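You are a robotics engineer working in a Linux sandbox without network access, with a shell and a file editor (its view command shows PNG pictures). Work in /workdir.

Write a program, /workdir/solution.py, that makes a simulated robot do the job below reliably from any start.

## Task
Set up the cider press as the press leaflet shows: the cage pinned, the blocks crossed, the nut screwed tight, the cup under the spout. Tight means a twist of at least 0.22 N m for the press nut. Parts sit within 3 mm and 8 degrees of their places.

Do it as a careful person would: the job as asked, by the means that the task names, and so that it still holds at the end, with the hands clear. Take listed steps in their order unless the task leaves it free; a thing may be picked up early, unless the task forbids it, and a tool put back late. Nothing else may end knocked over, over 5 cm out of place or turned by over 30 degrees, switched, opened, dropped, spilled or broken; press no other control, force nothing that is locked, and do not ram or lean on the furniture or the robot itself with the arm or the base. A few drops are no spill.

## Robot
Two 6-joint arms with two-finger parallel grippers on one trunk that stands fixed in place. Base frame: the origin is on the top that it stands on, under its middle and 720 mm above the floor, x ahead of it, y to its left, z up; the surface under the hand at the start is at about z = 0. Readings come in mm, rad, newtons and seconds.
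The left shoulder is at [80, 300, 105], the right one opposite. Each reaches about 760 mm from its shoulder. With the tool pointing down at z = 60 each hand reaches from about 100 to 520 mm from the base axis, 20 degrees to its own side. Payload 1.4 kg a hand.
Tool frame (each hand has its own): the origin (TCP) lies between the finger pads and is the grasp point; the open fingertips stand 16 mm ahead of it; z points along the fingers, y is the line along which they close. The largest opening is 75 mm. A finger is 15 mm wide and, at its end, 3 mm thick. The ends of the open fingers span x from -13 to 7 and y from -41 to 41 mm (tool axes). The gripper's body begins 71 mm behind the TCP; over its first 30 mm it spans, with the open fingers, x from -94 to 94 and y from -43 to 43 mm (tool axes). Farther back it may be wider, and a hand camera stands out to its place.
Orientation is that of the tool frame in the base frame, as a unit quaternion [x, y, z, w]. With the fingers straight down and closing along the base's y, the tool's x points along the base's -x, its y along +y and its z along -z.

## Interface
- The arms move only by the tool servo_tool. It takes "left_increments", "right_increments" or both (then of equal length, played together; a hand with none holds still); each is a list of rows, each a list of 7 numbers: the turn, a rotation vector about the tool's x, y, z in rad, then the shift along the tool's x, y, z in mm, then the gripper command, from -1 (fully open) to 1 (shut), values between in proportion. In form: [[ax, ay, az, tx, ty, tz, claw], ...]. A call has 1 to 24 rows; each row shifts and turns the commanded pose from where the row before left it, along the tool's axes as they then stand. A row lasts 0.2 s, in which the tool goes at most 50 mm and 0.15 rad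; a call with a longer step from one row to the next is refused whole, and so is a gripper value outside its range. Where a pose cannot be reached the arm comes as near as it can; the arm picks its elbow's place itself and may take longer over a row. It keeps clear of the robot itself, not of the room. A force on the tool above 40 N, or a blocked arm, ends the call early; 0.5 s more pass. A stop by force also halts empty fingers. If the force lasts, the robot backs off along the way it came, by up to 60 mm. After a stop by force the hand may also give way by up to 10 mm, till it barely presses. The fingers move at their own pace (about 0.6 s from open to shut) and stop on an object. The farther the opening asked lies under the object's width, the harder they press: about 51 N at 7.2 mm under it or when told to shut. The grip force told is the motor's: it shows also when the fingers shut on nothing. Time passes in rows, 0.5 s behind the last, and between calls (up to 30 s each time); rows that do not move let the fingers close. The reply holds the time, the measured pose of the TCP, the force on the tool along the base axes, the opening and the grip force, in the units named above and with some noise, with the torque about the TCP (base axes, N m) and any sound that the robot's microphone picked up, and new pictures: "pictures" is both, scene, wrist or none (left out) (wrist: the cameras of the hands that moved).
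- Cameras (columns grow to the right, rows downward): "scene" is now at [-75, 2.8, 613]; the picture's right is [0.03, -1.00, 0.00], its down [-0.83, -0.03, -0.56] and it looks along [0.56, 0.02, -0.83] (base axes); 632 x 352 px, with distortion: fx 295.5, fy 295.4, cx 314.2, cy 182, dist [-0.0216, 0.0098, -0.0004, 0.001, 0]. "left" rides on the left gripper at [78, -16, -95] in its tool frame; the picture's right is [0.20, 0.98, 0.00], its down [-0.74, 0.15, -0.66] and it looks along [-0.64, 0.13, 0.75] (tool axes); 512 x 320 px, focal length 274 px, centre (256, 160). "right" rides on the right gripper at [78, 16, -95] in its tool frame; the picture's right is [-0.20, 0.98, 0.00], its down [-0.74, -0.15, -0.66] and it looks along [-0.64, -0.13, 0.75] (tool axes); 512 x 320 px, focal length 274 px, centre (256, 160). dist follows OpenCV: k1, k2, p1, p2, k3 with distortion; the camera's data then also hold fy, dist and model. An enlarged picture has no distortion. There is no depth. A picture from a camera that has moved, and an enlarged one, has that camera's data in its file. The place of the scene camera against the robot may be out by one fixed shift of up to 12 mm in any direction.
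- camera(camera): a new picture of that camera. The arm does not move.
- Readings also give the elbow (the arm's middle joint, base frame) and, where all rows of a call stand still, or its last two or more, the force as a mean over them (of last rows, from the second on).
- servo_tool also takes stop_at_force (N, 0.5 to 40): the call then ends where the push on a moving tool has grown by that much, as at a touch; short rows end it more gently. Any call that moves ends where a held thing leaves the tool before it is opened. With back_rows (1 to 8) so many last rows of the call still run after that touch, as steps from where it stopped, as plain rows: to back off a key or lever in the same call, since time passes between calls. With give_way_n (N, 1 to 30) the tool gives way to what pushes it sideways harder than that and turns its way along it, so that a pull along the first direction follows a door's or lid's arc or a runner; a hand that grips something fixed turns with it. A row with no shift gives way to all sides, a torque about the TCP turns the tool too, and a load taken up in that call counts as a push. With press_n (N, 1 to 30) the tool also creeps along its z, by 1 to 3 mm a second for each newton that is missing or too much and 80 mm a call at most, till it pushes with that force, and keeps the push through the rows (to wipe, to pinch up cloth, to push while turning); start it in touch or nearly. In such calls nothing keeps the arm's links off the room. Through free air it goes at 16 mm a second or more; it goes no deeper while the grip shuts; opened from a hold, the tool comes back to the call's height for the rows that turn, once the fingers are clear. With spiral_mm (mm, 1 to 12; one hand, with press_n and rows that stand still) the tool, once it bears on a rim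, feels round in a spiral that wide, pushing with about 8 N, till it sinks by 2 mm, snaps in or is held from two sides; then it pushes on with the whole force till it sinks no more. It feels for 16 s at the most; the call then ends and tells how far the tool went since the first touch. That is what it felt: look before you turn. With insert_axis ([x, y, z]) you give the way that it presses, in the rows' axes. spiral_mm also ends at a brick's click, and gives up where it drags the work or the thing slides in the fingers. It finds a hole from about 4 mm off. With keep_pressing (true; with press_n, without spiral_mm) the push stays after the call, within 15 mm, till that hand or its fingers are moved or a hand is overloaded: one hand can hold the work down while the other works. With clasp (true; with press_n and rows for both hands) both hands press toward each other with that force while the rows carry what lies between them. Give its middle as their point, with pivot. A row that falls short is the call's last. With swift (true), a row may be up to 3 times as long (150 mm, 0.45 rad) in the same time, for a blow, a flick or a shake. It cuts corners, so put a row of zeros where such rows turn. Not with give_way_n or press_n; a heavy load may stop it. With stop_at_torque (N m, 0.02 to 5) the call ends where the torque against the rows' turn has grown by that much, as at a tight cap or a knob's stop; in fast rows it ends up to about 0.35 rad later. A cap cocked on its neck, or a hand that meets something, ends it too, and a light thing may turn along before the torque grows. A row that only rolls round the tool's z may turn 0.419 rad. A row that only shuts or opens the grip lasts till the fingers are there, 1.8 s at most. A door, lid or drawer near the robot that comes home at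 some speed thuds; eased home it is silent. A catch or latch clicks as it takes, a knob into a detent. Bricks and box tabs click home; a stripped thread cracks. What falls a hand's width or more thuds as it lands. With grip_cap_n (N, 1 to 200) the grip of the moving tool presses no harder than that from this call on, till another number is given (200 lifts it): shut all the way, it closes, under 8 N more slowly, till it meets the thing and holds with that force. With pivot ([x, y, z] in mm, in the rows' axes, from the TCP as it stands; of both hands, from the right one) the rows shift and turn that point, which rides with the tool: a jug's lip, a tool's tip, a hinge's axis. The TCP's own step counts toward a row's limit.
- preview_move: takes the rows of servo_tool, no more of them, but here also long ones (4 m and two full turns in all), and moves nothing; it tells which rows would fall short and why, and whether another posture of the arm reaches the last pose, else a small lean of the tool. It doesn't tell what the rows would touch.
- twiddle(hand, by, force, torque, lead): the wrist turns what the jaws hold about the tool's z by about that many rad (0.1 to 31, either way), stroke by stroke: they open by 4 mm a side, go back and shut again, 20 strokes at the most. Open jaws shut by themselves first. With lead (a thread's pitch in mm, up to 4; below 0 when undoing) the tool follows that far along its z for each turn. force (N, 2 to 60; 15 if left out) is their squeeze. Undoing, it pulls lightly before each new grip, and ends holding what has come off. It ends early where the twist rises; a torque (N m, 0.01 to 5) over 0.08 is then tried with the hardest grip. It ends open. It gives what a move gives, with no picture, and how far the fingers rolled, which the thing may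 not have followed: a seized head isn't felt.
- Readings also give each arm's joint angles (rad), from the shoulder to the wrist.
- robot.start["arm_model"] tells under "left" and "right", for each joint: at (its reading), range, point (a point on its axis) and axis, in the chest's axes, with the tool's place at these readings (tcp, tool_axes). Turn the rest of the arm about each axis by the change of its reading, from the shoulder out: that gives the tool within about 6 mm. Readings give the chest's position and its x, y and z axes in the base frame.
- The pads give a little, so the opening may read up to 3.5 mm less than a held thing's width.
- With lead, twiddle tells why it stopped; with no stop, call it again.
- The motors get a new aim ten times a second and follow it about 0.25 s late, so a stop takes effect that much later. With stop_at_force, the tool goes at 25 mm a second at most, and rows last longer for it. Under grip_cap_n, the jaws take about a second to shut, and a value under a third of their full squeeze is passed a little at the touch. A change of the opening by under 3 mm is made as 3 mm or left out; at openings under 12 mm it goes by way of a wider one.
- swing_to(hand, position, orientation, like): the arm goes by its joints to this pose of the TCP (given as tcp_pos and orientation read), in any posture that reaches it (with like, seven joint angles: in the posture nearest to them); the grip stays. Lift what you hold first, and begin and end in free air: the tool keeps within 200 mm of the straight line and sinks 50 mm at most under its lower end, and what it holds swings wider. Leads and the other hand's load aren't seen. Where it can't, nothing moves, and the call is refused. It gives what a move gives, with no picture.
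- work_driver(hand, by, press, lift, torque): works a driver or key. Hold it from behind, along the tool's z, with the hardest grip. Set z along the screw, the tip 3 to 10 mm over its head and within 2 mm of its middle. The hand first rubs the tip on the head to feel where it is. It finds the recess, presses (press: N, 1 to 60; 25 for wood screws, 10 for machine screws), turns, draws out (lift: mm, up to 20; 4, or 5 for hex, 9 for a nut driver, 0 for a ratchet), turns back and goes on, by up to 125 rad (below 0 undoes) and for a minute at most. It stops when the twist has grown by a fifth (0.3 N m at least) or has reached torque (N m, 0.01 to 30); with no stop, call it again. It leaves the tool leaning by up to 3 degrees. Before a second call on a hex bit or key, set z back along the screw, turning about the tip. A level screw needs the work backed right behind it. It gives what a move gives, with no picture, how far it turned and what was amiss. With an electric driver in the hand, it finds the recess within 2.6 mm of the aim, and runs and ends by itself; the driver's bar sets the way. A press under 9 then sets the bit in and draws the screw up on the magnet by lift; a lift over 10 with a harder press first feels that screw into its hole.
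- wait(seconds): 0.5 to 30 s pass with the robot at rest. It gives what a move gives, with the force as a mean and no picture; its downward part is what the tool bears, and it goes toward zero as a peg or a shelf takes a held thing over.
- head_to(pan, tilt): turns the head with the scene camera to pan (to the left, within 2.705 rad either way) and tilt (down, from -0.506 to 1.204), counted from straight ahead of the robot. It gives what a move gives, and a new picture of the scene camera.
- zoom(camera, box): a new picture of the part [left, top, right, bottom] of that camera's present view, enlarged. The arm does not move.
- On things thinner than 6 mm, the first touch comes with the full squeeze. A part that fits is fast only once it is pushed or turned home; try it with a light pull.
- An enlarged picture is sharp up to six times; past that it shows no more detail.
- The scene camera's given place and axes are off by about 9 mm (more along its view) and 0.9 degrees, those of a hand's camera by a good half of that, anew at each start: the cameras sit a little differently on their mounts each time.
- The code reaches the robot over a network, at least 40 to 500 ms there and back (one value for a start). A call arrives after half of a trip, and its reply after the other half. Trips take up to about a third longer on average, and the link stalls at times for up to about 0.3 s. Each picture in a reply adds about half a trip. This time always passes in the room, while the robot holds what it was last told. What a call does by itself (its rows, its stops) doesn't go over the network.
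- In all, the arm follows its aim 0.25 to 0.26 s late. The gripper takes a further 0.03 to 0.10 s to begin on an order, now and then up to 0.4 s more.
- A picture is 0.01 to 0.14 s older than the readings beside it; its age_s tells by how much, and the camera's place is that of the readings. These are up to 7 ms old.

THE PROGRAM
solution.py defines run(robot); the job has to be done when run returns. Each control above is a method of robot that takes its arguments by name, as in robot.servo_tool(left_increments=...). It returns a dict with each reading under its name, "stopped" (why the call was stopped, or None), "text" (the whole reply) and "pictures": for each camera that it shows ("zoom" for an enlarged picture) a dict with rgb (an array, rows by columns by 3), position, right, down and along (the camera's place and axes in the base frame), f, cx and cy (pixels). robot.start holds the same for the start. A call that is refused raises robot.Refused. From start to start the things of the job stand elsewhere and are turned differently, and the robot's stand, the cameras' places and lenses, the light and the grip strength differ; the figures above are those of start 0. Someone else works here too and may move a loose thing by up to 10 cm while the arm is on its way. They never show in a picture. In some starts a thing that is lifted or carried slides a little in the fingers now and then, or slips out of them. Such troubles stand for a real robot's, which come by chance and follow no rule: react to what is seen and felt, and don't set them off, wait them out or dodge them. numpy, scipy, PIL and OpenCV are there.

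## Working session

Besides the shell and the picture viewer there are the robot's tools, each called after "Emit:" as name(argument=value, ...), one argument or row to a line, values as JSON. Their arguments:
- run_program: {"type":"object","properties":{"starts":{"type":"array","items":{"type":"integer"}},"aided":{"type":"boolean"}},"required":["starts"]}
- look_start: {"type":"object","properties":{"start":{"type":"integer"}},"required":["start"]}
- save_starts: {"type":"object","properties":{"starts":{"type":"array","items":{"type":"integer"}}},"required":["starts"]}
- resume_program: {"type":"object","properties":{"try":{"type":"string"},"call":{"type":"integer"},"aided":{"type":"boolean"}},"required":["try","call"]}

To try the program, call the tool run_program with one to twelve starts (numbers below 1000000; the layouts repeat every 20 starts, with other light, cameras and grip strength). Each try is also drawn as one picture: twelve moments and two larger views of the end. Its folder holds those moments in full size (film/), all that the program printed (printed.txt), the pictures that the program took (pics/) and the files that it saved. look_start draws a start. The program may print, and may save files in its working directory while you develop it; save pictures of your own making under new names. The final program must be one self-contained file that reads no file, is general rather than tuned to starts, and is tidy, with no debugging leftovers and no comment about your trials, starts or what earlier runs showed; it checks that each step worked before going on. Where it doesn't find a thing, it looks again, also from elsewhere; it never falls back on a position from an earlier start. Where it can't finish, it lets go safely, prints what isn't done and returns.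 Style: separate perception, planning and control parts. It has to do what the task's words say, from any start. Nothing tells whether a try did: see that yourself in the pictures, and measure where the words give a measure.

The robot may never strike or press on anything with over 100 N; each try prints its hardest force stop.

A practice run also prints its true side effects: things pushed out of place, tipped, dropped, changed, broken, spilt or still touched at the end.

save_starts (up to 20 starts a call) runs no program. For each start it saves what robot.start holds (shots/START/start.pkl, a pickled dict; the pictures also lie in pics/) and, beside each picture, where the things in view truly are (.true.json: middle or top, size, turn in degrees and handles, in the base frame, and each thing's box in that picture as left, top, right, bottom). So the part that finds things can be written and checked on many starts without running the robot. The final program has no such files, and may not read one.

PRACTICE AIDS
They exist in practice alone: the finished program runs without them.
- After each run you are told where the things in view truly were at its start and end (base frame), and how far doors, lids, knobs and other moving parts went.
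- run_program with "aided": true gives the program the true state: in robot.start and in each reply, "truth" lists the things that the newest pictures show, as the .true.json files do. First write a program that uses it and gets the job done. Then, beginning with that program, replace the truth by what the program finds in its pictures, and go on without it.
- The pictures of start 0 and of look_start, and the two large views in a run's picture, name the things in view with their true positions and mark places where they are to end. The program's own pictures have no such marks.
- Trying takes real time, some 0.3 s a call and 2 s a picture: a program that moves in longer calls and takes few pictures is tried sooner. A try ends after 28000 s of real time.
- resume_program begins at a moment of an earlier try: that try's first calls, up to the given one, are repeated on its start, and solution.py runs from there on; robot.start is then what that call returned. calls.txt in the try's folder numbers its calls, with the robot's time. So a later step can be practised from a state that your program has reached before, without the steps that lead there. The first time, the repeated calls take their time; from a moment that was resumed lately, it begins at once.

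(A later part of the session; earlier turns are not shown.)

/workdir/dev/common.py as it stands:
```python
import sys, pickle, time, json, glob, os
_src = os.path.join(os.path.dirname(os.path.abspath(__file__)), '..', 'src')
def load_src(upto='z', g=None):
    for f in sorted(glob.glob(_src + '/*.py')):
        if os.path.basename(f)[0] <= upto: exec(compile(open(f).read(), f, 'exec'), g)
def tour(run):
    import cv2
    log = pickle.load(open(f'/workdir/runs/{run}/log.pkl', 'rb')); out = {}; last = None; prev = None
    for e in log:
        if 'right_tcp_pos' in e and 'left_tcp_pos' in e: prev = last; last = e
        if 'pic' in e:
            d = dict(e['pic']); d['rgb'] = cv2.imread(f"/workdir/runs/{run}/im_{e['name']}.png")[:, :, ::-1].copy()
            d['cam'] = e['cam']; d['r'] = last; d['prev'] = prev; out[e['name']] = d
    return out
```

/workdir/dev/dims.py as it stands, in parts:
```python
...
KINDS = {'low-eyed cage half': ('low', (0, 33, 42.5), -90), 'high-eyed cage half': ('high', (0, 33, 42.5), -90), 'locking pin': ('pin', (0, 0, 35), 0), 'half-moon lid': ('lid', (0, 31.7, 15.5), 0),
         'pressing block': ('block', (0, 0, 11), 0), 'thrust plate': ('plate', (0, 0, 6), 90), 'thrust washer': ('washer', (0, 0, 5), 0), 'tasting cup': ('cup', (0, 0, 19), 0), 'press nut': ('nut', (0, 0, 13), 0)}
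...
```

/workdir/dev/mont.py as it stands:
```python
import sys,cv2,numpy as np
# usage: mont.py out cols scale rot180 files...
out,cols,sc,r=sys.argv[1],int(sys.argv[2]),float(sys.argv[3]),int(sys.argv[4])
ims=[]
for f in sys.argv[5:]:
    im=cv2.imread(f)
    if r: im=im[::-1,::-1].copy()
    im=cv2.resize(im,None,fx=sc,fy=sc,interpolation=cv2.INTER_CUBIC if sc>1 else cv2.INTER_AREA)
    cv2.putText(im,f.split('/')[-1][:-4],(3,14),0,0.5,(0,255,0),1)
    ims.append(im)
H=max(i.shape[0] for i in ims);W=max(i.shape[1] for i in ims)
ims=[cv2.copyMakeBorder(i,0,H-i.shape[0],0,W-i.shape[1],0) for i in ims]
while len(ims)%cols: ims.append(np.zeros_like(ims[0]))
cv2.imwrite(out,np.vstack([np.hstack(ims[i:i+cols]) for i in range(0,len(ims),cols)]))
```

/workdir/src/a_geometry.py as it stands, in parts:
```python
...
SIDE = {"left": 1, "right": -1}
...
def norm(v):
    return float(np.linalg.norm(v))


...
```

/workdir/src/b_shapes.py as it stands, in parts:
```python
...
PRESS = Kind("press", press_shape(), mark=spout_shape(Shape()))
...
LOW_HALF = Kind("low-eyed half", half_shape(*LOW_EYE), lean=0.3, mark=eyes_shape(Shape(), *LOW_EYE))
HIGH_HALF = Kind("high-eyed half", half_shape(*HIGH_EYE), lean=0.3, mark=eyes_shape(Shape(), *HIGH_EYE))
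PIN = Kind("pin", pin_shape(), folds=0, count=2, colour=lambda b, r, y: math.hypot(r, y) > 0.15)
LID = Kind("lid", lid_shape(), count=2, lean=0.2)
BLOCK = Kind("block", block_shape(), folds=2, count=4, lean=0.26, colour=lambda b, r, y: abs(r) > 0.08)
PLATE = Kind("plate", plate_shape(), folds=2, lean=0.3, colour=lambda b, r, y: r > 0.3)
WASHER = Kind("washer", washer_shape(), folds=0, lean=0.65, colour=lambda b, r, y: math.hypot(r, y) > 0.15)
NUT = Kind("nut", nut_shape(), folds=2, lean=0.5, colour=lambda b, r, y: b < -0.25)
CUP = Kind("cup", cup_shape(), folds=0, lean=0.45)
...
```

Emit:
run_program(
  starts=[4,6,7,11,13,10],
  aided=true,
)

```text
start 4: the program ran to its end; ended at 141 s after 105 calls; force stops 0; side effects: none; picture: runs/008_start4/film.png
truly, at the start (base frame, mm): low-eyed cage half middle [288.0, 425.0, 53.0], turned -81.0 degrees; high-eyed cage half middle [360.0, 254.0, 53.0], turned -92.0 degrees; locking pin middle [242.0, 162.0, 45.0], turned -92.0 degrees; half-moon lid middle [230.0, -507.0, 26.0], turned 117.0 degrees; locking pin middle [297.0, 160.0, 45.0], turned -92.0 degrees; half-moon lid middle [375.0, -476.0, 26.0], turned -90.0 degrees; pressing block middle [203.0, -379.0, 21.0], turned -79.0 degrees; pressing block middle [277.0, -335.0, 21.0], turned -90.0 degrees; pressing block middle [329.0, -335.0, 21.0], turned -90.0 degrees; pressing block middle [381.0, -336.0, 21.0], turned -90.0 degrees; thrust plate middle [450.0, -336.0, 23.0], turned 0.0 degrees; thrust washer middle [517.0, 144.0, 5.0], turned 104.0 degrees; tasting cup middle [494.0, -8.0, 19.0], turned 1.0 degrees; press nut middle [454.0, -471.0, 23.0], turned -90.0 degrees; cage board middle [341.0, 268.0, 22.0], turned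 -92.0 degrees; block board middle [339.0, -420.0, 9.0], turned -90.0 degrees
truly, at the end (base frame, mm): low-eyed cage half middle [288.0, 425.0, 53.0], turned -81.0 degrees; high-eyed cage half middle [360.0, 254.0, 53.0], turned -92.0 degrees; locking pin middle [242.0, 162.0, 45.0], turned -92.0 degrees; half-moon lid middle [230.0, -507.0, 26.0], turned 117.0 degrees; locking pin middle [297.0, 160.0, 45.0], turned -92.0 degrees; half-moon lid middle [375.0, -476.0, 26.0], turned -90.0 degrees; pressing block middle [203.0, -379.0, 21.0], turned -79.0 degrees; pressing block middle [277.0, -335.0, 21.0], turned -90.0 degrees; pressing block middle [329.0, -335.0, 21.0], turned -90.0 degrees; pressing block middle [381.0, -336.0, 21.0], turned -90.0 degrees; thrust plate middle [450.0, -336.0, 23.0], turned 0.0 degrees; thrust washer middle [517.0, 144.0, 5.0], turned 104.0 degrees; tasting cup middle [494.0, -8.0, 19.0], turned 1.0 degrees; press nut middle [399.0, -215.0, 35.0], turned -36.0 degrees; cider press middle [280.0, -155.0, 104.0], turned -90.0 degrees; cage board middle [341.0, 268.0, 22.0], turned -92.0 degrees
12 the nut is not where it was

start 6: the program ran to its end; ended at 207 s after 140 calls; force stops 0; side effects: none; picture: runs/008_start6/film.png
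truly, at the start (base frame, mm): low-eyed cage half middle [345.0, 411.0, 53.0], turned -99.0 degrees; high-eyed cage half middle [327.0, 295.0, 53.0], turned -99.0 degrees; locking pin middle [198.0, 218.0, 45.0], turned -99.0 degrees; half-moon lid middle [204.0, -490.0, 26.0], turned -27.0 degrees; locking pin middle [252.0, 210.0, 45.0], turned -99.0 degrees; half-moon lid middle [345.0, -462.0, 26.0], turned 33.0 degrees; pressing block middle [201.0, -326.0, 20.0], turned 138.0 degrees; pressing block middle [287.0, -303.0, 21.0], turned -92.0 degrees; pressing block middle [339.0, -304.0, 21.0], turned -92.0 degrees; pressing block middle [391.0, -306.0, 21.0], turned -92.0 degrees; thrust plate middle [478.0, -78.0, 6.0], turned -178.0 degrees; thrust washer middle [495.0, 89.0, 5.0], turned -152.0 degrees; tasting cup middle [131.0, 170.0, 19.0], turned 155.0 degrees; press nut middle [461.0, -443.0, 23.0], turned -92.0 degrees; cage board middle [309.0, 312.0, 22.0], turned -99.0 degrees; block board middle [348.0, -389.0, 9.0], turned -92.0 degrees
truly, at the end (base frame, mm): low-eyed cage half middle [345.0, 411.0, 53.0], turned -99.0 degrees; high-eyed cage half middle [327.0, 295.0, 53.0], turned -99.0 degrees; locking pin middle [198.0, 218.0, 45.0], turned -99.0 degrees; half-moon lid middle [204.0, -490.0, 26.0], turned -27.0 degrees; locking pin middle [252.0, 210.0, 45.0], turned -99.0 degrees; half-moon lid middle [345.0, -462.0, 26.0], turned 33.0 degrees; pressing block middle [201.0, -326.0, 20.0], turned 138.0 degrees; pressing block middle [287.0, -303.0, 21.0], turned -92.0 degrees; pressing block middle [339.0, -304.0, 21.0], turned -92.0 degrees; pressing block middle [391.0, -306.0, 21.0], turned -92.0 degrees; thrust plate middle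 [478.0, -78.0, 6.0], turned -178.0 degrees; thrust washer middle [495.0, 89.0, 5.0], turned -152.0 degrees; tasting cup middle [134.0, 203.0, 26.0], turned -154.0 degrees; press nut middle [292.0, -105.0, 204.0], turned -177.0 degrees; cider press middle [280.0, -105.0, 104.0], turned -90.0 degrees; press leaflet middle [595.0, -390.0, 133.0], turned -90.0 degrees
13 the arm was stopped on its way
13 the cup is not where it was

start 7: the program ran to its end; ended at 221 s after 164 calls; force stops 0; side effects: none; picture: runs/008_start7/film.png
truly, at the start (base frame, mm): low-eyed cage half middle [310.0, 436.0, 49.0], turned -50.0 degrees; high-eyed cage half middle [364.0, 254.0, 53.0], turned -85.0 degrees; locking pin middle [257.0, 149.0, 45.0], turned -85.0 degrees; half-moon lid middle [297.0, -462.0, 26.0], turned -90.0 degrees; locking pin middle [312.0, 153.0, 45.0], turned -85.0 degrees; half-moon lid middle [392.0, -462.0, 26.0], turned -90.0 degrees; pressing block middle [127.0, -427.0, 11.0], turned -134.0 degrees; pressing block middle [209.0, -304.0, 20.0], turned -28.0 degrees; pressing block middle [345.0, -321.0, 21.0], turned -90.0 degrees; pressing block middle [397.0, -321.0, 21.0], turned -90.0 degrees; thrust plate middle [543.0, -104.0, 6.0], turned -79.0 degrees; thrust washer middle [270.0, -10.0, 5.0], turned 45.0 degrees; tasting cup middle [451.0, 7.0, 19.0], turned -98.0 degrees; press nut middle [471.0, -456.0, 23.0], turned -90.0 degrees; cage board middle [343.0, 266.0, 22.0], turned -85.0 degrees; block board middle [356.0, -406.0, 9.0], turned -90.0 degrees
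truly, at the end (base frame, mm): low-eyed cage half middle [292.0, -123.0, 93.0], turned -90.0 degrees; high-eyed cage half middle [293.0, -190.0, 93.0], turned -89.0 degrees; locking pin middle [378.0, -156.0, 120.0], turned -143.0 degrees; half-moon lid middle [297.0, -462.0, 26.0], turned -90.0 degrees; locking pin middle [205.0, -157.0, 120.0], turned -131.0 degrees; half-moon lid middle [392.0, -462.0, 26.0], turned -90.0 degrees; pressing block middle [127.0, -427.0, 11.0], turned -134.0 degrees; pressing block middle [209.0, -304.0, 20.0], turned -28.0 degrees; pressing block middle [345.0, -321.0, 21.0], turned -90.0 degrees; pressing block middle [397.0, -321.0, 21.0], turned -90.0 degrees; thrust plate middle [543.0, -104.0, 6.0], turned -79.0 degrees; thrust washer middle [270.0, -10.0, 5.0], turned 45.0 degrees; tasting cup middle [451.0, 7.0, 19.0], turned -98.0 degrees; press nut middle [471.0, -456.0, 23.0], turned -90.0 degrees; cider press middle [280.0, -155.0, 104.0], turned -90.0 degrees; cage board middle [343.0, 266.0, 22.0], turned -85.0 degrees

start 11: the program ran to its end; ended at 209 s after 163 calls; force stops 0; side effects: none; picture: runs/008_start11/film.png
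truly, at the start (base frame, mm): low-eyed cage half middle [310.0, 478.0, 49.0], turned -23.0 degrees; high-eyed cage half middle [365.0, 307.0, 53.0], turned -90.0 degrees; locking pin middle [250.0, 210.0, 45.0], turned -90.0 degrees; half-moon lid middle [185.0, -443.0, 21.0], turned 100.0 degrees; locking pin middle [305.0, 210.0, 45.0], turned -90.0 degrees; half-moon lid middle [346.0, -414.0, 26.0], turned 30.0 degrees; pressing block middle [191.0, -282.0, 11.0], turned 91.0 degrees; pressing block middle [293.0, -271.0, 21.0], turned -90.0 degrees; pressing block middle [345.0, -271.0, 21.0], turned -90.0 degrees; pressing block middle [397.0, -271.0, 21.0], turned -90.0 degrees; thrust plate middle [526.0, -91.0, 6.0], turned -48.0 degrees; thrust washer middle [176.0, 125.0, 5.0], turned 83.0 degrees; tasting cup middle [467.0, 66.0, 19.0], turned 41.0 degrees; press nut middle [471.0, -406.0, 23.0], turned -90.0 degrees; cage board middle [345.0, 320.0, 22.0], turned -90.0 degrees; block board middle [356.0, -356.0, 9.0], turned -90.0 degrees
truly, at the end (base frame, mm): low-eyed cage half middle [291.0, -73.0, 93.0], turned -89.0 degrees; high-eyed cage half middle [291.0, -141.0, 93.0], turned -89.0 degrees; locking pin middle [377.0, -106.0, 120.0], turned -152.0 degrees; half-moon lid middle [185.0, -443.0, 21.0], turned 100.0 degrees; locking pin middle [204.0, -108.0, 120.0], turned -136.0 degrees; half-moon lid middle [346.0, -414.0, 26.0], turned 30.0 degrees; pressing block middle [191.0, -282.0, 11.0], turned 91.0 degrees; pressing block middle [293.0, -271.0, 21.0], turned -90.0 degrees; pressing block middle [345.0, -271.0, 21.0], turned -90.0 degrees; pressing block middle [397.0, -271.0, 21.0], turned -90.0 degrees; thrust plate middle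 [526.0, -91.0, 6.0], turned -48.0 degrees; thrust washer middle [176.0, 125.0, 5.0], turned 83.0 degrees; tasting cup middle [467.0, 66.0, 19.0], turned 41.0 degrees; press nut middle [471.0, -406.0, 23.0], turned -90.0 degrees; cider press middle [280.0, -105.0, 104.0], turned -90.0 degrees; cage board middle [345.0, 320.0, 22.0], turned -90.0 degrees

start 13: the program ran to its end; ended at 460 s after 341 calls; force stops 0; side effects: none; picture: runs/008_start13/film.png
truly, at the start (base frame, mm): low-eyed cage half middle [371.0, 456.0, 48.0], turned -60.0 degrees; high-eyed cage half middle [340.0, 253.0, 53.0], turned -94.0 degrees; locking pin middle [219.0, 164.0, 45.0], turned -94.0 degrees; half-moon lid middle [220.0, -453.0, 26.0], turned -143.0 degrees; locking pin middle [274.0, 160.0, 45.0], turned -94.0 degrees; half-moon lid middle [373.0, -471.0, 26.0], turned -90.0 degrees; pressing block middle [222.0, -330.0, 21.0], turned -90.0 degrees; pressing block middle [274.0, -330.0, 21.0], turned -90.0 degrees; pressing block middle [326.0, -330.0, 21.0], turned -90.0 degrees; pressing block middle [378.0, -330.0, 21.0], turned -90.0 degrees; thrust plate middle [527.0, -152.0, 6.0], turned 48.0 degrees; thrust washer middle [443.0, 126.0, 13.0], turned -167.0 degrees; tasting cup middle [521.0, 212.0, 19.0], turned -151.0 degrees; press nut middle [451.0, -466.0, 23.0], turned -90.0 degrees; cage board middle [321.0, 268.0, 22.0], turned -94.0 degrees; block board middle [336.0, -415.0, 9.0], turned -90.0 degrees
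truly, at the end (base frame, mm): low-eyed cage half middle [371.0, 456.0, 48.0], turned -60.0 degrees; high-eyed cage half middle [340.0, 253.0, 53.0], turned -94.0 degrees; locking pin middle [219.0, 164.0, 45.0], turned -94.0 degrees; half-moon lid middle [321.0, -161.0, 123.0], turned -95.0 degrees; locking pin middle [274.0, 160.0, 45.0], turned -94.0 degrees; half-moon lid middle [249.0, -171.0, 123.0], turned 93.0 degrees; pressing block middle [282.0, -137.0, 131.0], turned 2.0 degrees; pressing block middle [281.0, -201.0, 131.0], turned 2.0 degrees; pressing block middle [312.0, -171.0, 153.0], turned -89.0 degrees; pressing block middle [250.0, -172.0, 153.0], turned -89.0 degrees; thrust plate middle [293.0, -156.0, 170.0], turned 88.0 degrees; thrust washer middle [443.0, 126.0, 13.0], turned -167.0 degrees; tasting cup middle [521.0, 212.0, 19.0], turned -151.0 degrees; press nut middle [292.0, -157.0, 199.0], turned -5.0 degrees; cider press middle [280.0, -157.0, 104.0], turned -90.0 degrees; cage board middle [321.0, 268.0, 22.0], turned -94.0 degrees
11 no washer is found within reach
11 no washer is found within reach

start 10: the program ran to its end; ended at 291 s after 219 calls; force stops 0; side effects: none; picture: runs/008_start10/film.png
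truly, at the start (base frame, mm): low-eyed cage half middle [329.0, 424.0, 50.0], turned 9.0 degrees; high-eyed cage half middle [365.0, 257.0, 53.0], turned -90.0 degrees; locking pin middle [250.0, 160.0, 45.0], turned -90.0 degrees; half-moon lid middle [189.0, -451.0, 21.0], turned 49.0 degrees; locking pin middle [305.0, 160.0, 45.0], turned -90.0 degrees; half-moon lid middle [392.0, -462.0, 26.0], turned -90.0 degrees; pressing block middle [241.0, -321.0, 21.0], turned -90.0 degrees; pressing block middle [288.0, -332.0, 21.0], turned 86.0 degrees; pressing block middle [345.0, -321.0, 21.0], turned -90.0 degrees; pressing block middle [397.0, -321.0, 21.0], turned -90.0 degrees; thrust plate middle [547.0, -133.0, 6.0], turned -150.0 degrees; thrust washer middle [546.0, 29.0, 5.0], turned -62.0 degrees; tasting cup middle [430.0, 397.0, 29.0], turned 29.0 degrees; press nut middle [471.0, -456.0, 23.0], turned -90.0 degrees; cage board middle [345.0, 270.0, 22.0], turned -90.0 degrees; block board middle [356.0, -406.0, 9.0], turned -90.0 degrees
truly, at the end (base frame, mm): low-eyed cage half middle [329.0, 424.0, 50.0], turned 9.0 degrees; high-eyed cage half middle [365.0, 257.0, 53.0], turned -90.0 degrees; locking pin middle [250.0, 160.0, 45.0], turned -90.0 degrees; half-moon lid middle [263.0, -154.0, 124.0], turned 90.0 degrees; locking pin middle [305.0, 160.0, 45.0], turned -90.0 degrees; half-moon lid middle [392.0, -462.0, 26.0], turned -90.0 degrees; pressing block middle [292.0, -123.0, 131.0], turned 0.0 degrees; pressing block middle [290.0, -187.0, 131.0], turned -180.0 degrees; pressing block middle [345.0, -321.0, 21.0], turned -90.0 degrees; pressing block middle [397.0, -321.0, 21.0], turned -90.0 degrees; thrust plate middle [547.0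, -133.0, 6.0], turned -150.0 degrees; thrust washer middle [546.0, 29.0, 5.0], turned -62.0 degrees; tasting cup middle [152.0, -157.0, 19.0], turned 125.0 degrees; press nut middle [471.0, -456.0, 23.0], turned -90.0 degrees; cider press middle [280.0, -155.0, 104.0], turned -90.0 degrees; cage board middle [345.0, 270.0, 22.0], turned -90.0 degrees
4 there is no free route
4 there is no free route
5 the fingers did not shut well on the lid
13 the cup is not where it was
```

View /workdir/runs/008_start7/film.png

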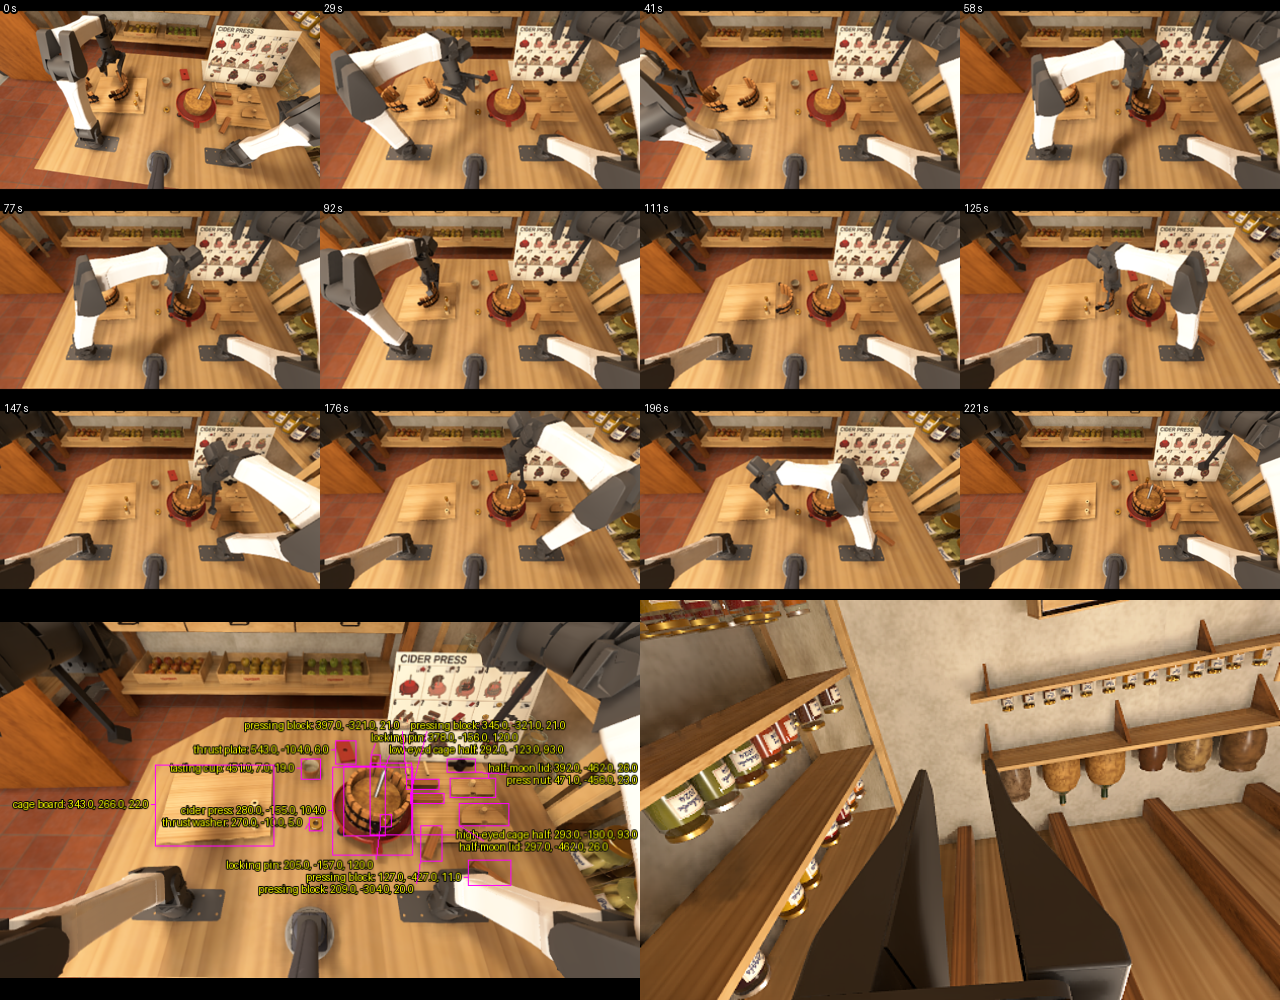

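```bash
cd /workdir; cat > dev/show.py <<'EOF'
"""show.py RUN [from to]: lists the calls and events of a recorded try"""
import sys; sys.path.insert(0,'/workdir/dev')
from common import *
load_src('z', globals())
from dims import KINDS as TK
np.set_printoptions(precision=1, suppress=True, linewidth=170)
TRUE={'low-eyed cage half':LOW_HALF,'high-eyed cage half':HIGH_HALF,'locking pin':PIN,'half-moon lid':LID,'pressing block':BLOCK,'thrust plate':PLATE,'thrust washer':WASHER,'tasting cup':CUP,'press nut':NUT,'cider press':PRESS}
CENTRE={k.name:np.array(TK[n][1],float) for n,k in TRUE.items() if n in TK}
def load(run): return pickle.load(open(f'/workdir/runs/{run}/log.pkl','rb'))
def line(i,c):
    name,kw,r=c; s='%3d %-6s'%(i,name[:6])
    for h in SIDE:
        if h+'_increments' in kw and 'refused' not in r:
            R=np.array(kw[h+'_increments']); s+=' t%.0f %s n%d d%.1f -> %s F%s gap %.1f'%(r['clock'],h[0],len(R),norm(R[:,3:6].sum(0)),np.array(r[h+'_tcp_pos']),np.array(r[h+'_ft_force']).round(0),r[h+'_finger_gap'])
    s+=' '.join(' %s=%s'%(k,v) for k,v in kw.items() if 'incr' not in k and k!='box')
    if r.get('stopped'): s+=' STOP '+r['stopped'][:110]
    if 'refused' in r: s+=' REFUSED '+r['refused']
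    if r.get('text'): s+=' '.join(l for l in r['text'].split('\n') if 'sound' in l or 'heard' in l)
    return s
if __name__=='__main__':
    LOG,EV=load(sys.argv[1]); a,b=(int(v) for v in sys.argv[2:4]) if len(sys.argv)>3 else (0,-1)
    for i,c in enumerate(LOG):
        if a<=i<=b: print(line(i,c))
        for e in EV:
            if e['call']==i and (e['tag'][0]=='!' or e['tag'][0]=='>' and e['tag'] not in('>observe','>let_go','>survey')) and (b<0 or a<=i<=b): print('   ',i,e['tag'],e.get('label',''),end='' if b<0 else '\n')
EOF
python3 dev/show.py 008_start4 30 105
```

```text
 30 zoom   camera=scene
 31 zoom   camera=scene
 32 zoom   camera=scene
 33 zoom   camera=scene
 34 zoom   camera=scene
    34 >do the press nut
    34 >take 
 35 servo_ t64 r n17 d359.6 -> [ 453.  -431.5   92.7] F[ 3. -1.  1.] gap 47.0
 36 camera camera=right
 37 servo_ t66 r n6 d45.6 -> [ 449.8 -460.5   60.7] F[0. 1. 2.] gap 47.0
 38 camera camera=right
 39 servo_ t67 r n2 d3.6 -> [ 449.  -460.3   53.4] F[-2.  0. -1.] gap 47.0
 40 servo_ t69 r n7 d20.2 -> [ 451.3 -462.6   36. ] F[1. 1. 0.] gap 47.0 stop_at_force=18.0
 41 servo_ t70 r n2 d3.5 -> [ 448.3 -461.7   31.7] F[ 2. -0. -1.] gap 47.0
 42 servo_ t71 r n1 d0.0 -> [ 448.3 -461.7   31.7] F[-0. -0.  1.] gap 31.4 grip_cap_n=200.0
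 43 servo_ t72 r n6 d30.0 -> [ 445.  -460.5   49.4] F[-0. -1. -4.] gap 31.4
 44 camera camera=right
    44 >lower nut
 45 servo_ t78 r n22 d248.9 -> [ 380.1 -255.7  189.8] F[ 2. -0. -2.] gap 31.4
 46 servo_ t82 r n17 d144.7 -> [ 287.8 -160.2  251.4] F[-0. -0.  0.] gap 31.4
 47 camera camera=right
 48 servo_ t84 r n5 d8.9 -> [ 296.2 -157.4  246.4] F[ 0. -0. -1.] gap 31.4
 49 servo_ t85 r n4 d12.6 -> [ 296.4 -156.8  233.4] F[ 1. -0.  0.] gap 31.4 stop_at_force=18.0
 50 camera camera=right
 51 servo_ t86 r n2 d1.6 -> [ 296.  -158.   233.7] F[3. 2. 3.] gap 31.4
 52 servo_ t87 r n1 d0.8 -> [ 296.1 -157.8  233.7] F[2. 1. 0.] gap 31.4
 53 camera camera=right
 54 servo_ t88 r n1 d0.7 -> [ 295.2 -158.1  233.4] F[ 2. -1. -1.] gap 31.4
 55 servo_ t89 r n1 d1.2 -> [ 295.8 -157.8  233.7] F[ 1.  0. -0.] gap 31.4
 56 servo_ t90 r n3 d8.2 -> [ 296.3 -156.7  230.9] F[ 1. -0.  2.] gap 31.4 stop_at_force=18.0
 57 camera camera=right
    57 >screw the press nut nut
 58 servo_ t92 r n3 d3.0 -> [ 296.5 -156.   230.9] F[ 1. -2.  3.] gap 31.4 stop_at_force=15
 59 camera camera=right
 60 zoom   camera=scene
 61 servo_ t96 r n14 d4.6 -> [ 296.7 -159.2  229.5] F[ 0. -2.  0.] gap 31.5
 62 camera camera=right
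 63 zoom   camera=scene
 64 servo_ t99 r n14 d4.7 -> [ 292.3 -162.6  230.2] F[-0. -3.  1.] gap 31.5
 65 camera camera=right
 66 zoom   camera=scene
 67 servo_ t100 r n1 d0.0 -> [ 292.3 -162.9  230.3] F[ 0. -1.  1.] gap 37.4heard: thud
 68 servo_ t103 r n10 d60.3 -> [ 294.  -157.8  284.4] F[ 0.  0. -1.] gap 37.4
 69 camera camera=right
 70 camera camera=right
 71 zoom   camera=scene
 72 servo_ t105 r n1 d0.0 -> [ 294.  -157.9  286. ] F[1. 1. 1.] gap 0.0
 73 servo_ t108 r n11 d34.7 -> [ 298.7 -132.9  260. ] F[0. 1. 2.] gap 0.0
 74 camera camera=right
 75 servo_ t109 r n2 d1.7 -> [ 299.5 -132.5  260.8] F[-2. -1. -4.] gap 0.0
 76 servo_ t111 r n9 d27.6 -> [ 301.1 -130.9  234.7] F[1. 0. 1.] gap 0.0 stop_at_force=18.0
 77 servo_ t115 r n15 d61.9 -> [ 283.7 -188.6  230.1] F[1. 0. 1.] gap 0.0
 78 camera camera=right
 79 zoom   camera=scene
 80 servo_ t119 r n15 d58.8 -> [ 297.2 -134.8  226.9] F[-2. -0. -1.] gap 0.0
 81 camera camera=right
 82 zoom   camera=scene
 83 servo_ t123 r n15 d57.4 -> [ 285.1 -188.5  228.5] F[1. 0. 0.] gap 0.0
 84 camera camera=right
 85 zoom   camera=scene
 86 servo_ t127 r n15 d58.7 -> [ 295.3 -133.4  225.1] F[-2.  0. -2.] gap 0.0
 87 camera camera=right
 88 zoom   camera=scene
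 89 servo_ t131 r n16 d58.0 -> [ 287.3 -188.4  222. ] F[ 1. -1. -0.] gap 0.0
 90 camera camera=right
 91 zoom   camera=scene
 92 servo_ t135 r n16 d57.8 -> [ 294.2 -134.   220.5] F[-1.  0. -1.] gap 0.0
 93 camera camera=right
 94 zoom   camera=scene
 95 servo_ t136 r n4 d30.0 -> [ 297.  -132.5  251. ] F[-1. -1. -2.] gap 0.0
 96 camera camera=right
 97 zoom   camera=scene
 98 servo_ t140 r n12 d245.6 -> [ 361.2 -305.2  399.6] F[0. 0. 2.] gap 0.0
 99 zoom   camera=scene
100 zoom   camera=scene
101 zoom   camera=scene
102 zoom   camera=scene
103 zoom   camera=scene
104 zoom   camera=scene
105 zoom   camera=scene
```

```bash
cd /workdir; P=runs/008_start4/pics; python3 dev/mont.py tmp/m.png 3 0.9 0 $P/053_right.png $P/057_right.png $P/065_right.png $P/060_zoom.png $P/063_zoom.png $P/066_zoom.png; python3 dev/show.py 008_start6 24 100 | grep -v "zoom\|camera="; python3 - <<'EOF'
import pickle
for run in ('008_start4','008_start6','008_start13'):
    LOG,EV=pickle.load(open(f'/workdir/runs/{run}/log.pkl','rb')); last=None; out=[]
    for i,(n,kw,r) in enumerate(LOG):
        for t in r.get('truth') or []:
            if t['name']=='press nut':
                v=(t['centre'],t['yaw'],t['tilt'])
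                if v!=last and t['centre'][2]>150: out.append('%d:%s/%.0f/%.0f'%(i,[int(x) for x in t['centre']],t['yaw'],t['tilt']))
                last=v
    print(run,' '.join(out))
EOF
```

```text
 25 servo_ t51 r n6 d42.6 -> [ 461.3 -436.2   57. ] F[6. 1. 2.] gap 46.9
 27 servo_ t52 r n2 d3.5 -> [ 460.  -440.2   56.1] F[6. 0. 0.] gap 46.9
 28 servo_ t54 r n7 d22.3 -> [ 461.2 -439.7   37.3] F[0. 0. 1.] gap 46.9 stop_at_force=18.0
 29 servo_ t56 r n2 d3.9 -> [ 459.1 -438.7   29.2] F[ 7. -1.  0.] gap 46.9
 30 servo_ t56 r n1 d0.0 -> [ 459.3 -437.1   29.1] F[ 1. -1.  0.] gap 31.3 grip_cap_n=200.0
 31 servo_ t58 r n6 d29.7 -> [ 456.3 -436.9   50.3] F[-2. -0. -3.] gap 31.3
    32 >lower nut
 33 servo_ t64 r n22 d237.7 -> [ 397.9 -231.3  166.6] F[5. 2. 0.] gap 31.3
 34 servo_ t69 r n20 d172.2 -> [ 288.2 -113.5  248.5] F[ 2. -1.  2.] gap 31.3
 36 servo_ t70 r n3 d5.9 -> [ 293.6 -108.6  247.3] F[4. 1. 3.] gap 31.3
 37 servo_ t72 r n5 d14.4 -> [ 293.6 -107.6  232.8] F[ 3.  1. -1.] gap 31.3 stop_at_force=18.0
 39 servo_ t73 r n2 d2.0 -> [ 292.9 -109.3  232.9] F[3. 1. 1.] gap 31.3
 40 servo_ t74 r n1 d1.5 -> [ 293.3 -109.1  232.7] F[-2. -1. -4.] gap 31.3
 42 servo_ t75 r n1 d0.9 -> [ 293.4 -109.4  232.9] F[ 0. -0. -1.] gap 31.3
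 43 servo_ t76 r n1 d1.1 -> [ 294.6 -110.2  233.6] F[-3.  1. -5.] gap 31.3
 44 servo_ t77 r n3 d8.7 -> [ 293.5 -109.7  226.4] F[0. 0. 1.] gap 31.3 stop_at_force=18.0
    45 >screw the press nut nut
 46 servo_ t79 r n3 d3.0 -> [ 293.8 -110.1  221.9] F[ 2.  1. -0.] gap 31.3 stop_at_force=15
 49 servo_ t80 r n1 d0.0 -> [ 294.5 -109.6  223.7] F[-0. -0. -1.] gap 37.4
 50 servo_ t83 r n10 d61.9 -> [ 296.8 -109.   288.2] F[2. 2. 2.] gap 37.4
 54 servo_ t84 r n1 d0.0 -> [ 296.1 -108.   288.2] F[0. 0. 0.] gap 0.0
 55 servo_ t87 r n11 d53.4 -> [ 257.4 -107.7  253.3] F[ 1. -1.  3.] gap 0.0
 57 servo_ t89 r n2 d2.8 -> [ 256.1 -106.3  252. ] F[-1. -1.  0.] gap 0.0
 58 servo_ t90 r n1 d2.3 -> [ 258.1 -105.9  249.6] F[-0.  0. -0.] gap 0.0
 59 servo_ t92 r n9 d26.9 -> [ 258.8 -105.1  221.9] F[-1.  2.  1.] gap 0.0 stop_at_force=18.0
 60 servo_ t96 r n15 d61.3 -> [316.9 -98.2 224.3] F[0. 4. 3.] gap 0.0
 63 servo_ t100 r n17 d61.0 -> [ 264.7 -121.7  220.5] F[ 0. -3.  2.] gap 0.0
 66 servo_ t105 r n18 d56.3 -> [313.3 -87.  215.5] F[2. 4. 3.] gap 0.0
 69 servo_ t109 r n18 d59.8 -> [ 260.  -123.3  214.8] F[-1. -4. -1.] gap 0.0
 72 servo_ t114 r n17 d61.1 -> [315.4 -89.8 213.3] F[2. 4. 3.] gap 0.0
 75 servo_ t118 r n18 d61.1 -> [ 260.2 -122.5  211.4] F[-1. -3. -1.] gap 0.0
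 78 servo_ t120 r n4 d29.9 -> [ 261.4 -117.5  236.8] F[-3. -3. -5.] gap 0.0
    80 >do the cup
    80 >take 
 81 servo_ t124 r n12 d347.2 -> [129.3 158.1 108.6] F[-0. -1. -0.] gap 72.1
 83 servo_ t127 r n6 d42.6 -> [124.3 170.5  69.3] F[1. 6. 2.] gap 72.1
 85 servo_ t128 r n1 d2.0 -> [125.6 170.3  67.8] F[-0. -4. -0.] gap 72.1
 86 servo_ t130 r n8 d23.5 -> [127.9 169.7  44.8] F[-1. -4.  0.] gap 72.1 stop_at_force=18.0
 87 servo_ t131 r n1 d1.3 -> [129.3 169.4  44.4] F[-1. -2. -2.] gap 72.1
 88 servo_ t133 r n1 d0.0 -> [129.5 170.3  42.7] F[0. 1. 1.] gap 54.4 grip_cap_n=18.0
 89 servo_ t135 r n6 d29.8 -> [129.8 170.3  69.1] F[-1. -1. -2.] gap 54.4
    90 >lower cup
 91 servo_ t139 r n22 d336.9 -> [128.8 132.2 166.2] F[0. 8. 3.] gap 27.5 STOP stopped in row 6 (right hand): the held thing left the tool; the commanded pose is now the measured one
    91 !lower the arm was stopped on its way
    91 !do the arm was stopped on its way
    91 >recover 
 92 servo_ t141 r n1 d0.0 -> [127.2 132.4 165.6] F[ 0. -0.  1.] gap 61.9
 93 servo_ t143 r n6 d49.2 -> [128.5 130.8 211. ] F[-0.  0. -2.] gap 61.9
 94 servo_ t147 r n17 d583.4 -> [ 362.8 -295.4  407.9] F[-0.  3. -2.] gap 61.9
008_start4 45:[382, -254, 180]/8/21 46:[285, -155, 242]/74/2 48:[293, -151, 237]/76/1 49:[293, -151, 224]/76/1 51:[292, -151, 224]/76/1 52:[293, -152, 224]/75/1 54:[292, -152, 224]/75/1 55:[293, -152, 224]/75/1 56:[294, -151, 222]/75/2 61:[299, -154, 222]/29/3 64:[298, -160, 222]/-17/4
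008_start6 33:[400, -232, 158]/5/25 34:[288, -109, 240]/89/2 35:[288, -109, 239]/89/2 36:[293, -103, 239]/90/0 37:[293, -103, 224]/90/1 39:[292, -104, 224]/89/0 43:[293, -105, 225]/89/0 44:[293, -105, 218]/89/1 46:[293, -105, 213]/89/1 49:[292, -105, 209]/90/0 60:[292, -105, 208]/-17/0 63:[292, -105, 208]/-171/0 65:[292, -105, 208]/-172/0 66:[292, -105, 207]/5/0 69:[292, -105, 206]/-173/0 72:[292, -105, 205]/-5/0 75:[292, -105, 204]/-177/0
008_start13 245:[395, -301, 181]/-16/16 246:[289, -159, 240]/75/4 248:[291, -157, 241]/75/6 249:[291, -157, 224]/74/6 251:[292, -158, 225]/74/7 252:[291, -158, 226]/74/7 254:[291, -158, 221]/74/7 256:[292, -158, 218]/74/7 259:[290, -155, 215]/29/7 262:[290, -154, 217]/-17/7 265:[292, -155, 209]/-19/0 275:[292, -155, 208]/-121/0 278:[292, -155, 208]/63/0 279:[292, -155, 208]/61/0 281:[292, -155, 207]/-115/0 284:[292, -155, 206]/65/0 287:[292, -155, 205]/-119/0 290:[292, -155, 204]/61/0 293:[292, -155, 204]/-90/0 294:[292, -155, 203]/-134/0 297:[292, -155, 203]/57/0 300:[292, -155, 202]/-91/0 301:[292, -155, 202]/-134/0 304:[292, -155, 201]/69/0 305:[292, -155, 201]/47/0 308:[292, -155, 200]/-114/0 311:[292, -155, 199]/102/0 312:[292, -155, 199]/53/0 315:[292, -155, 199]/-13/0 320:[304, -134, 204]/-15/7 323:[292, -155, 199]/28/0 327:[292, -155, 199]/-3/0 328:[332, -86, 205]/-7/22 331:[322, -103, 206]/-6/17 334:[292, -157, 199]/-5/0[ WARN:0@0.018] global loadsave.cpp:275 findDecoder imread_('runs/008_start4/pics/053_right.png'): can't open/read file: check file path/integrity
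Traceback (most recent call last):
  File "/workdir/dev/mont.py", line 8, in <module>
    im=cv2.resize(im,None,fx=sc,fy=sc,interpolation=cv2.INTER_CUBIC if sc>1 else cv2.INTER_AREA)
cv2.error: OpenCV(4.12.0) /io/opencv/modules/imgproc/src/resize.cpp:4208: error: (-215:Assertion failed) !ssize.empty() in function 'resize'
```

View /workdir/tmp/m.png

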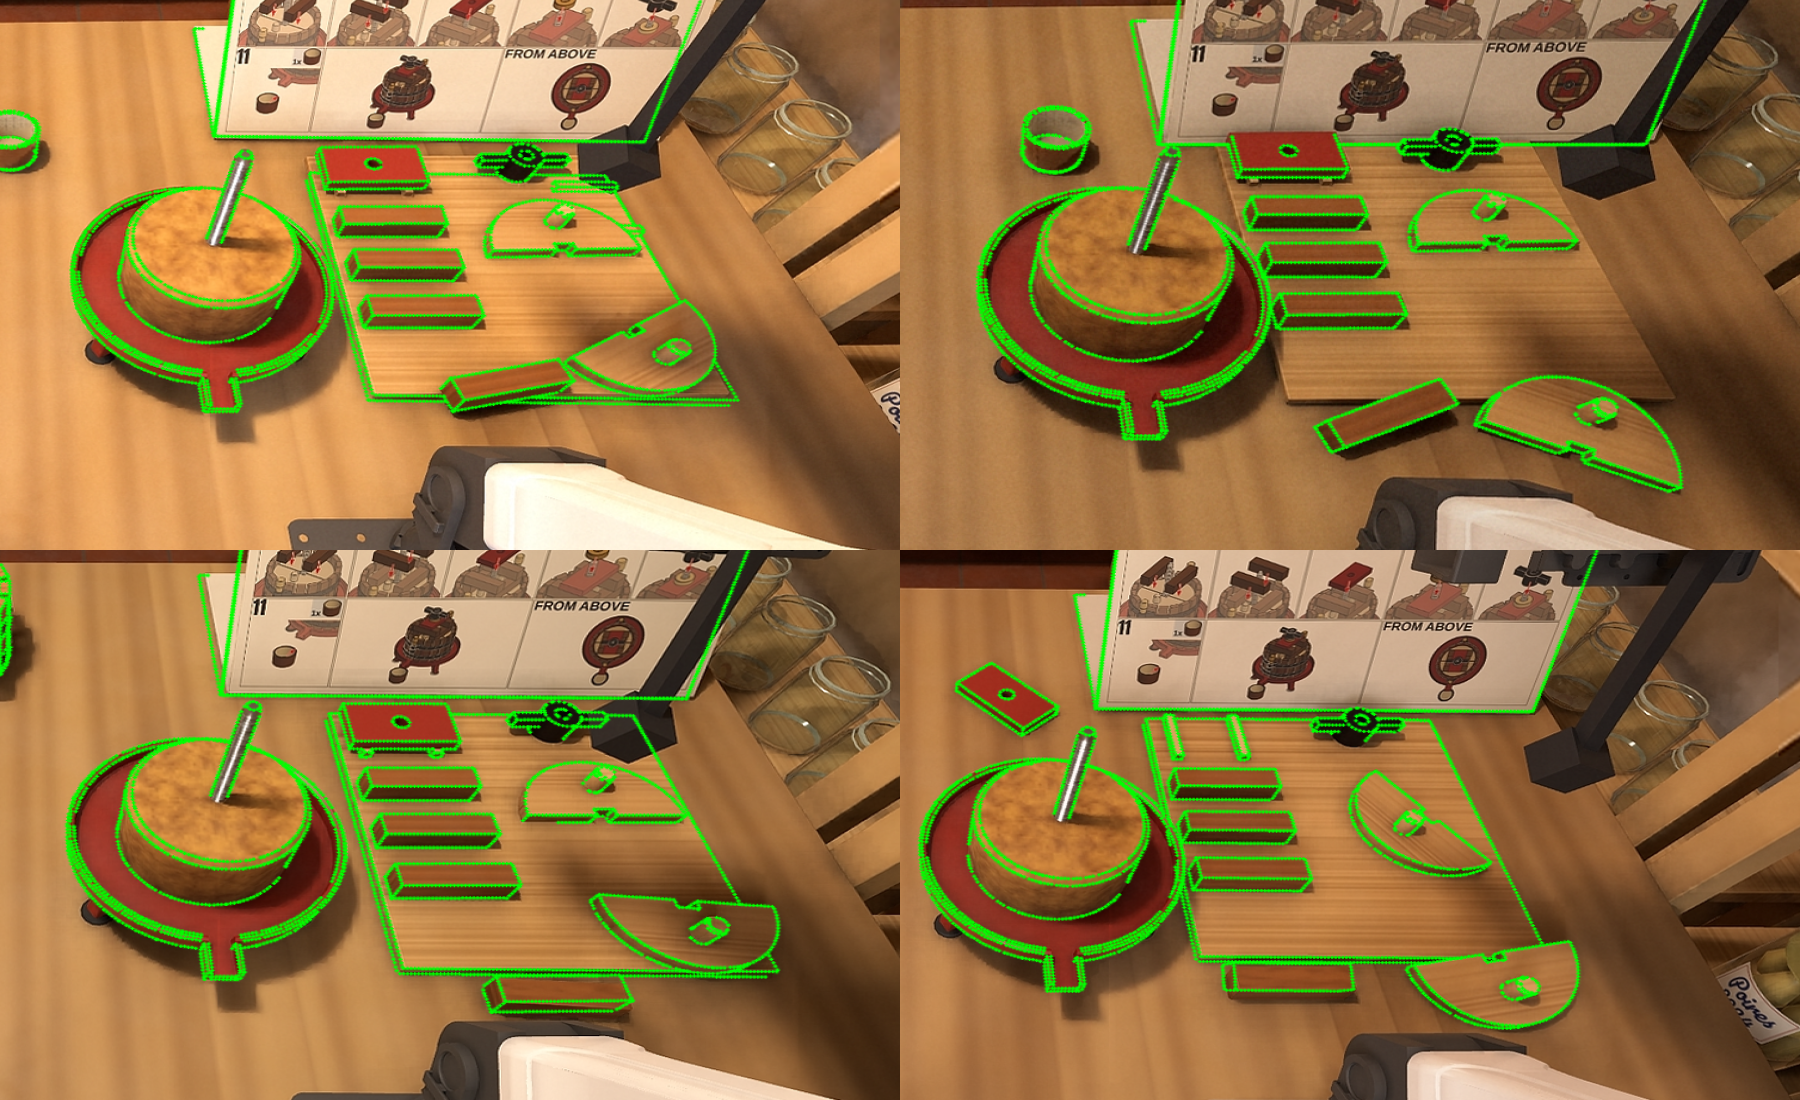

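```bash
cd /workdir; ls runs/008_start4/pics/*.png | xargs -n1 basename | tr '\n' ' '; echo; ls runs/008_start13/pics/*.png | wc -l; ls runs/008_start13/pics/*.png | xargs -n1 basename | tr '\n' ' '; ls -la runs/008_start13; cat runs/008_start13/printed.txt | head
```

```text
000_left.png 000_right.png 000_scene.png 006_scene.png 007_zoom.png 008_zoom.png 009_zoom.png 010_zoom.png 011_zoom.png 012_zoom.png 013_zoom.png 016_left.png 019_left.png 023_right.png 027_right.png 029_right.png 034_zoom.png 035_zoom.png 036_zoom.png 037_zoom.png 038_zoom.png 039_zoom.png 040_zoom.png 043_right.png 045_right.png 052_right.png 056_right.png 060_right.png 063_right.png 068_right.png 070_right.png 071_zoom.png 074_right.png 075_zoom.png 077_right.png 078_zoom.png 082_right.png 083_right.png 084_zoom.png 087_right.png 093_right.png 094_zoom.png 096_right.png 097_zoom.png 100_right.png 101_zoom.png 103_right.png 104_zoom.png 107_right.png 108_zoom.png 110_right.png 111_zoom.png 113_right.png 114_zoom.png 117_zoom.png 118_zoom.png 119_zoom.png 120_zoom.png 121_zoom.png 122_zoom.png 123_zoom.png 
155
000_left.png 000_right.png 000_scene.png 006_scene.png 007_zoom.png 008_zoom.png 009_zoom.png 010_zoom.png 011_zoom.png 012_zoom.png 013_zoom.png 016_left.png 018_left.png 022_right.png 025_right.png 029_right.png 031_right.png 039_right.png 041_right.png 045_right.png 050_right.png 053_right.png 056_right.png 061_right.png 064_right.png 066_zoom.png 070_right.png 073_right.png 080_right.png 086_right.png 088_right.png 093_right.png 096_right.png 099_right.png 104_right.png 107_right.png 108_zoom.png 111_right.png 113_right.png 120_right.png 124_right.png 126_right.png 128_right.png 132_right.png 133_zoom.png 135_right.png 137_right.png 143_right.png 147_right.png 149_right.png 151_right.png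 154_right.png 158_right.png 159_zoom.png 161_right.png 163_right.png 170_right.png 172_right.png 175_right.png 179_right.png 182_right.png 186_right.png 189_right.png 190_zoom.png 193_right.png 195_right.png 201_right.png 204_right.png 207_right.png 210_right.png 213_right.png 217_right.png 221_right.png 222_zoom.png 224_right.png 226_right.png 233_right.png 235_right.png 238_right.png 241_right.png 244_right.png 248_right.png 249_zoom.png 253_zoom.png 254_zoom.png 255_zoom.png 256_zoom.png 257_zoom.png 258_zoom.png 259_zoom.png 260_zoom.png 261_zoom.png 262_zoom.png 263_zoom.png 264_zoom.png 265_zoom.png 266_zoom.png 268_right.png 271_right.png 277_right.png 281_right.png 284_right.png 287_right.png 289_right.png 291_right.png 292_zoom.png 294_right.png 295_zoom.png 297_right.png 298_zoom.png 302_right.png 303_right.png 304_zoom.png 307_right.png 311_right.png 312_zoom.png 314_right.png 315_zoom.png 318_right.png 319_zoom.png 321_right.png 322_zoom.png 324_right.png 325_zoom.png 327_right.png 328_zoom.png 332_right.png 333_zoom.png 335_right.png 336_zoom.png 339_right.png 340_zoom.png 343_right.png 344_zoom.png 347_right.png 348_zoom.png 351_right.png 352_zoom.png 355_right.png 356_zoom.png 360_right.png 361_zoom.png 364_right.png 365_zoom.png 368_right.png 369_zoom.png 372_right.png 373_zoom.png 375_zoom.png 376_zoom.png 377_zoom.png 378_zoom.png 379_zoom.png 380_zoom.png 381_zoom.png total 3364
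drwxr-xr-x  4 agent agent    4096 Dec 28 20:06 .
drwxr-xr-x 30 agent agent    4096 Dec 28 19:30 ..
-rw-r--r--  1 agent agent    6948 Jan  1  1970 calls.txt
drwxr-xr-x  2 agent agent    4096 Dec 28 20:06 film
-rw-r--r--  1 agent agent 1660386 Jan  1  1970 film.png
-rw-r--r--  1 agent agent 1631863 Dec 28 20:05 log.pkl
drwxr-xr-x  2 agent agent   12288 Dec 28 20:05 pics
-rw-r--r--  1 agent agent      70 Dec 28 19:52 printed.txt
-rw-r--r--  1 agent agent  106549 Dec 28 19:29 solution.py
11 no washer is found within reach
11 no washer is found within reach
```

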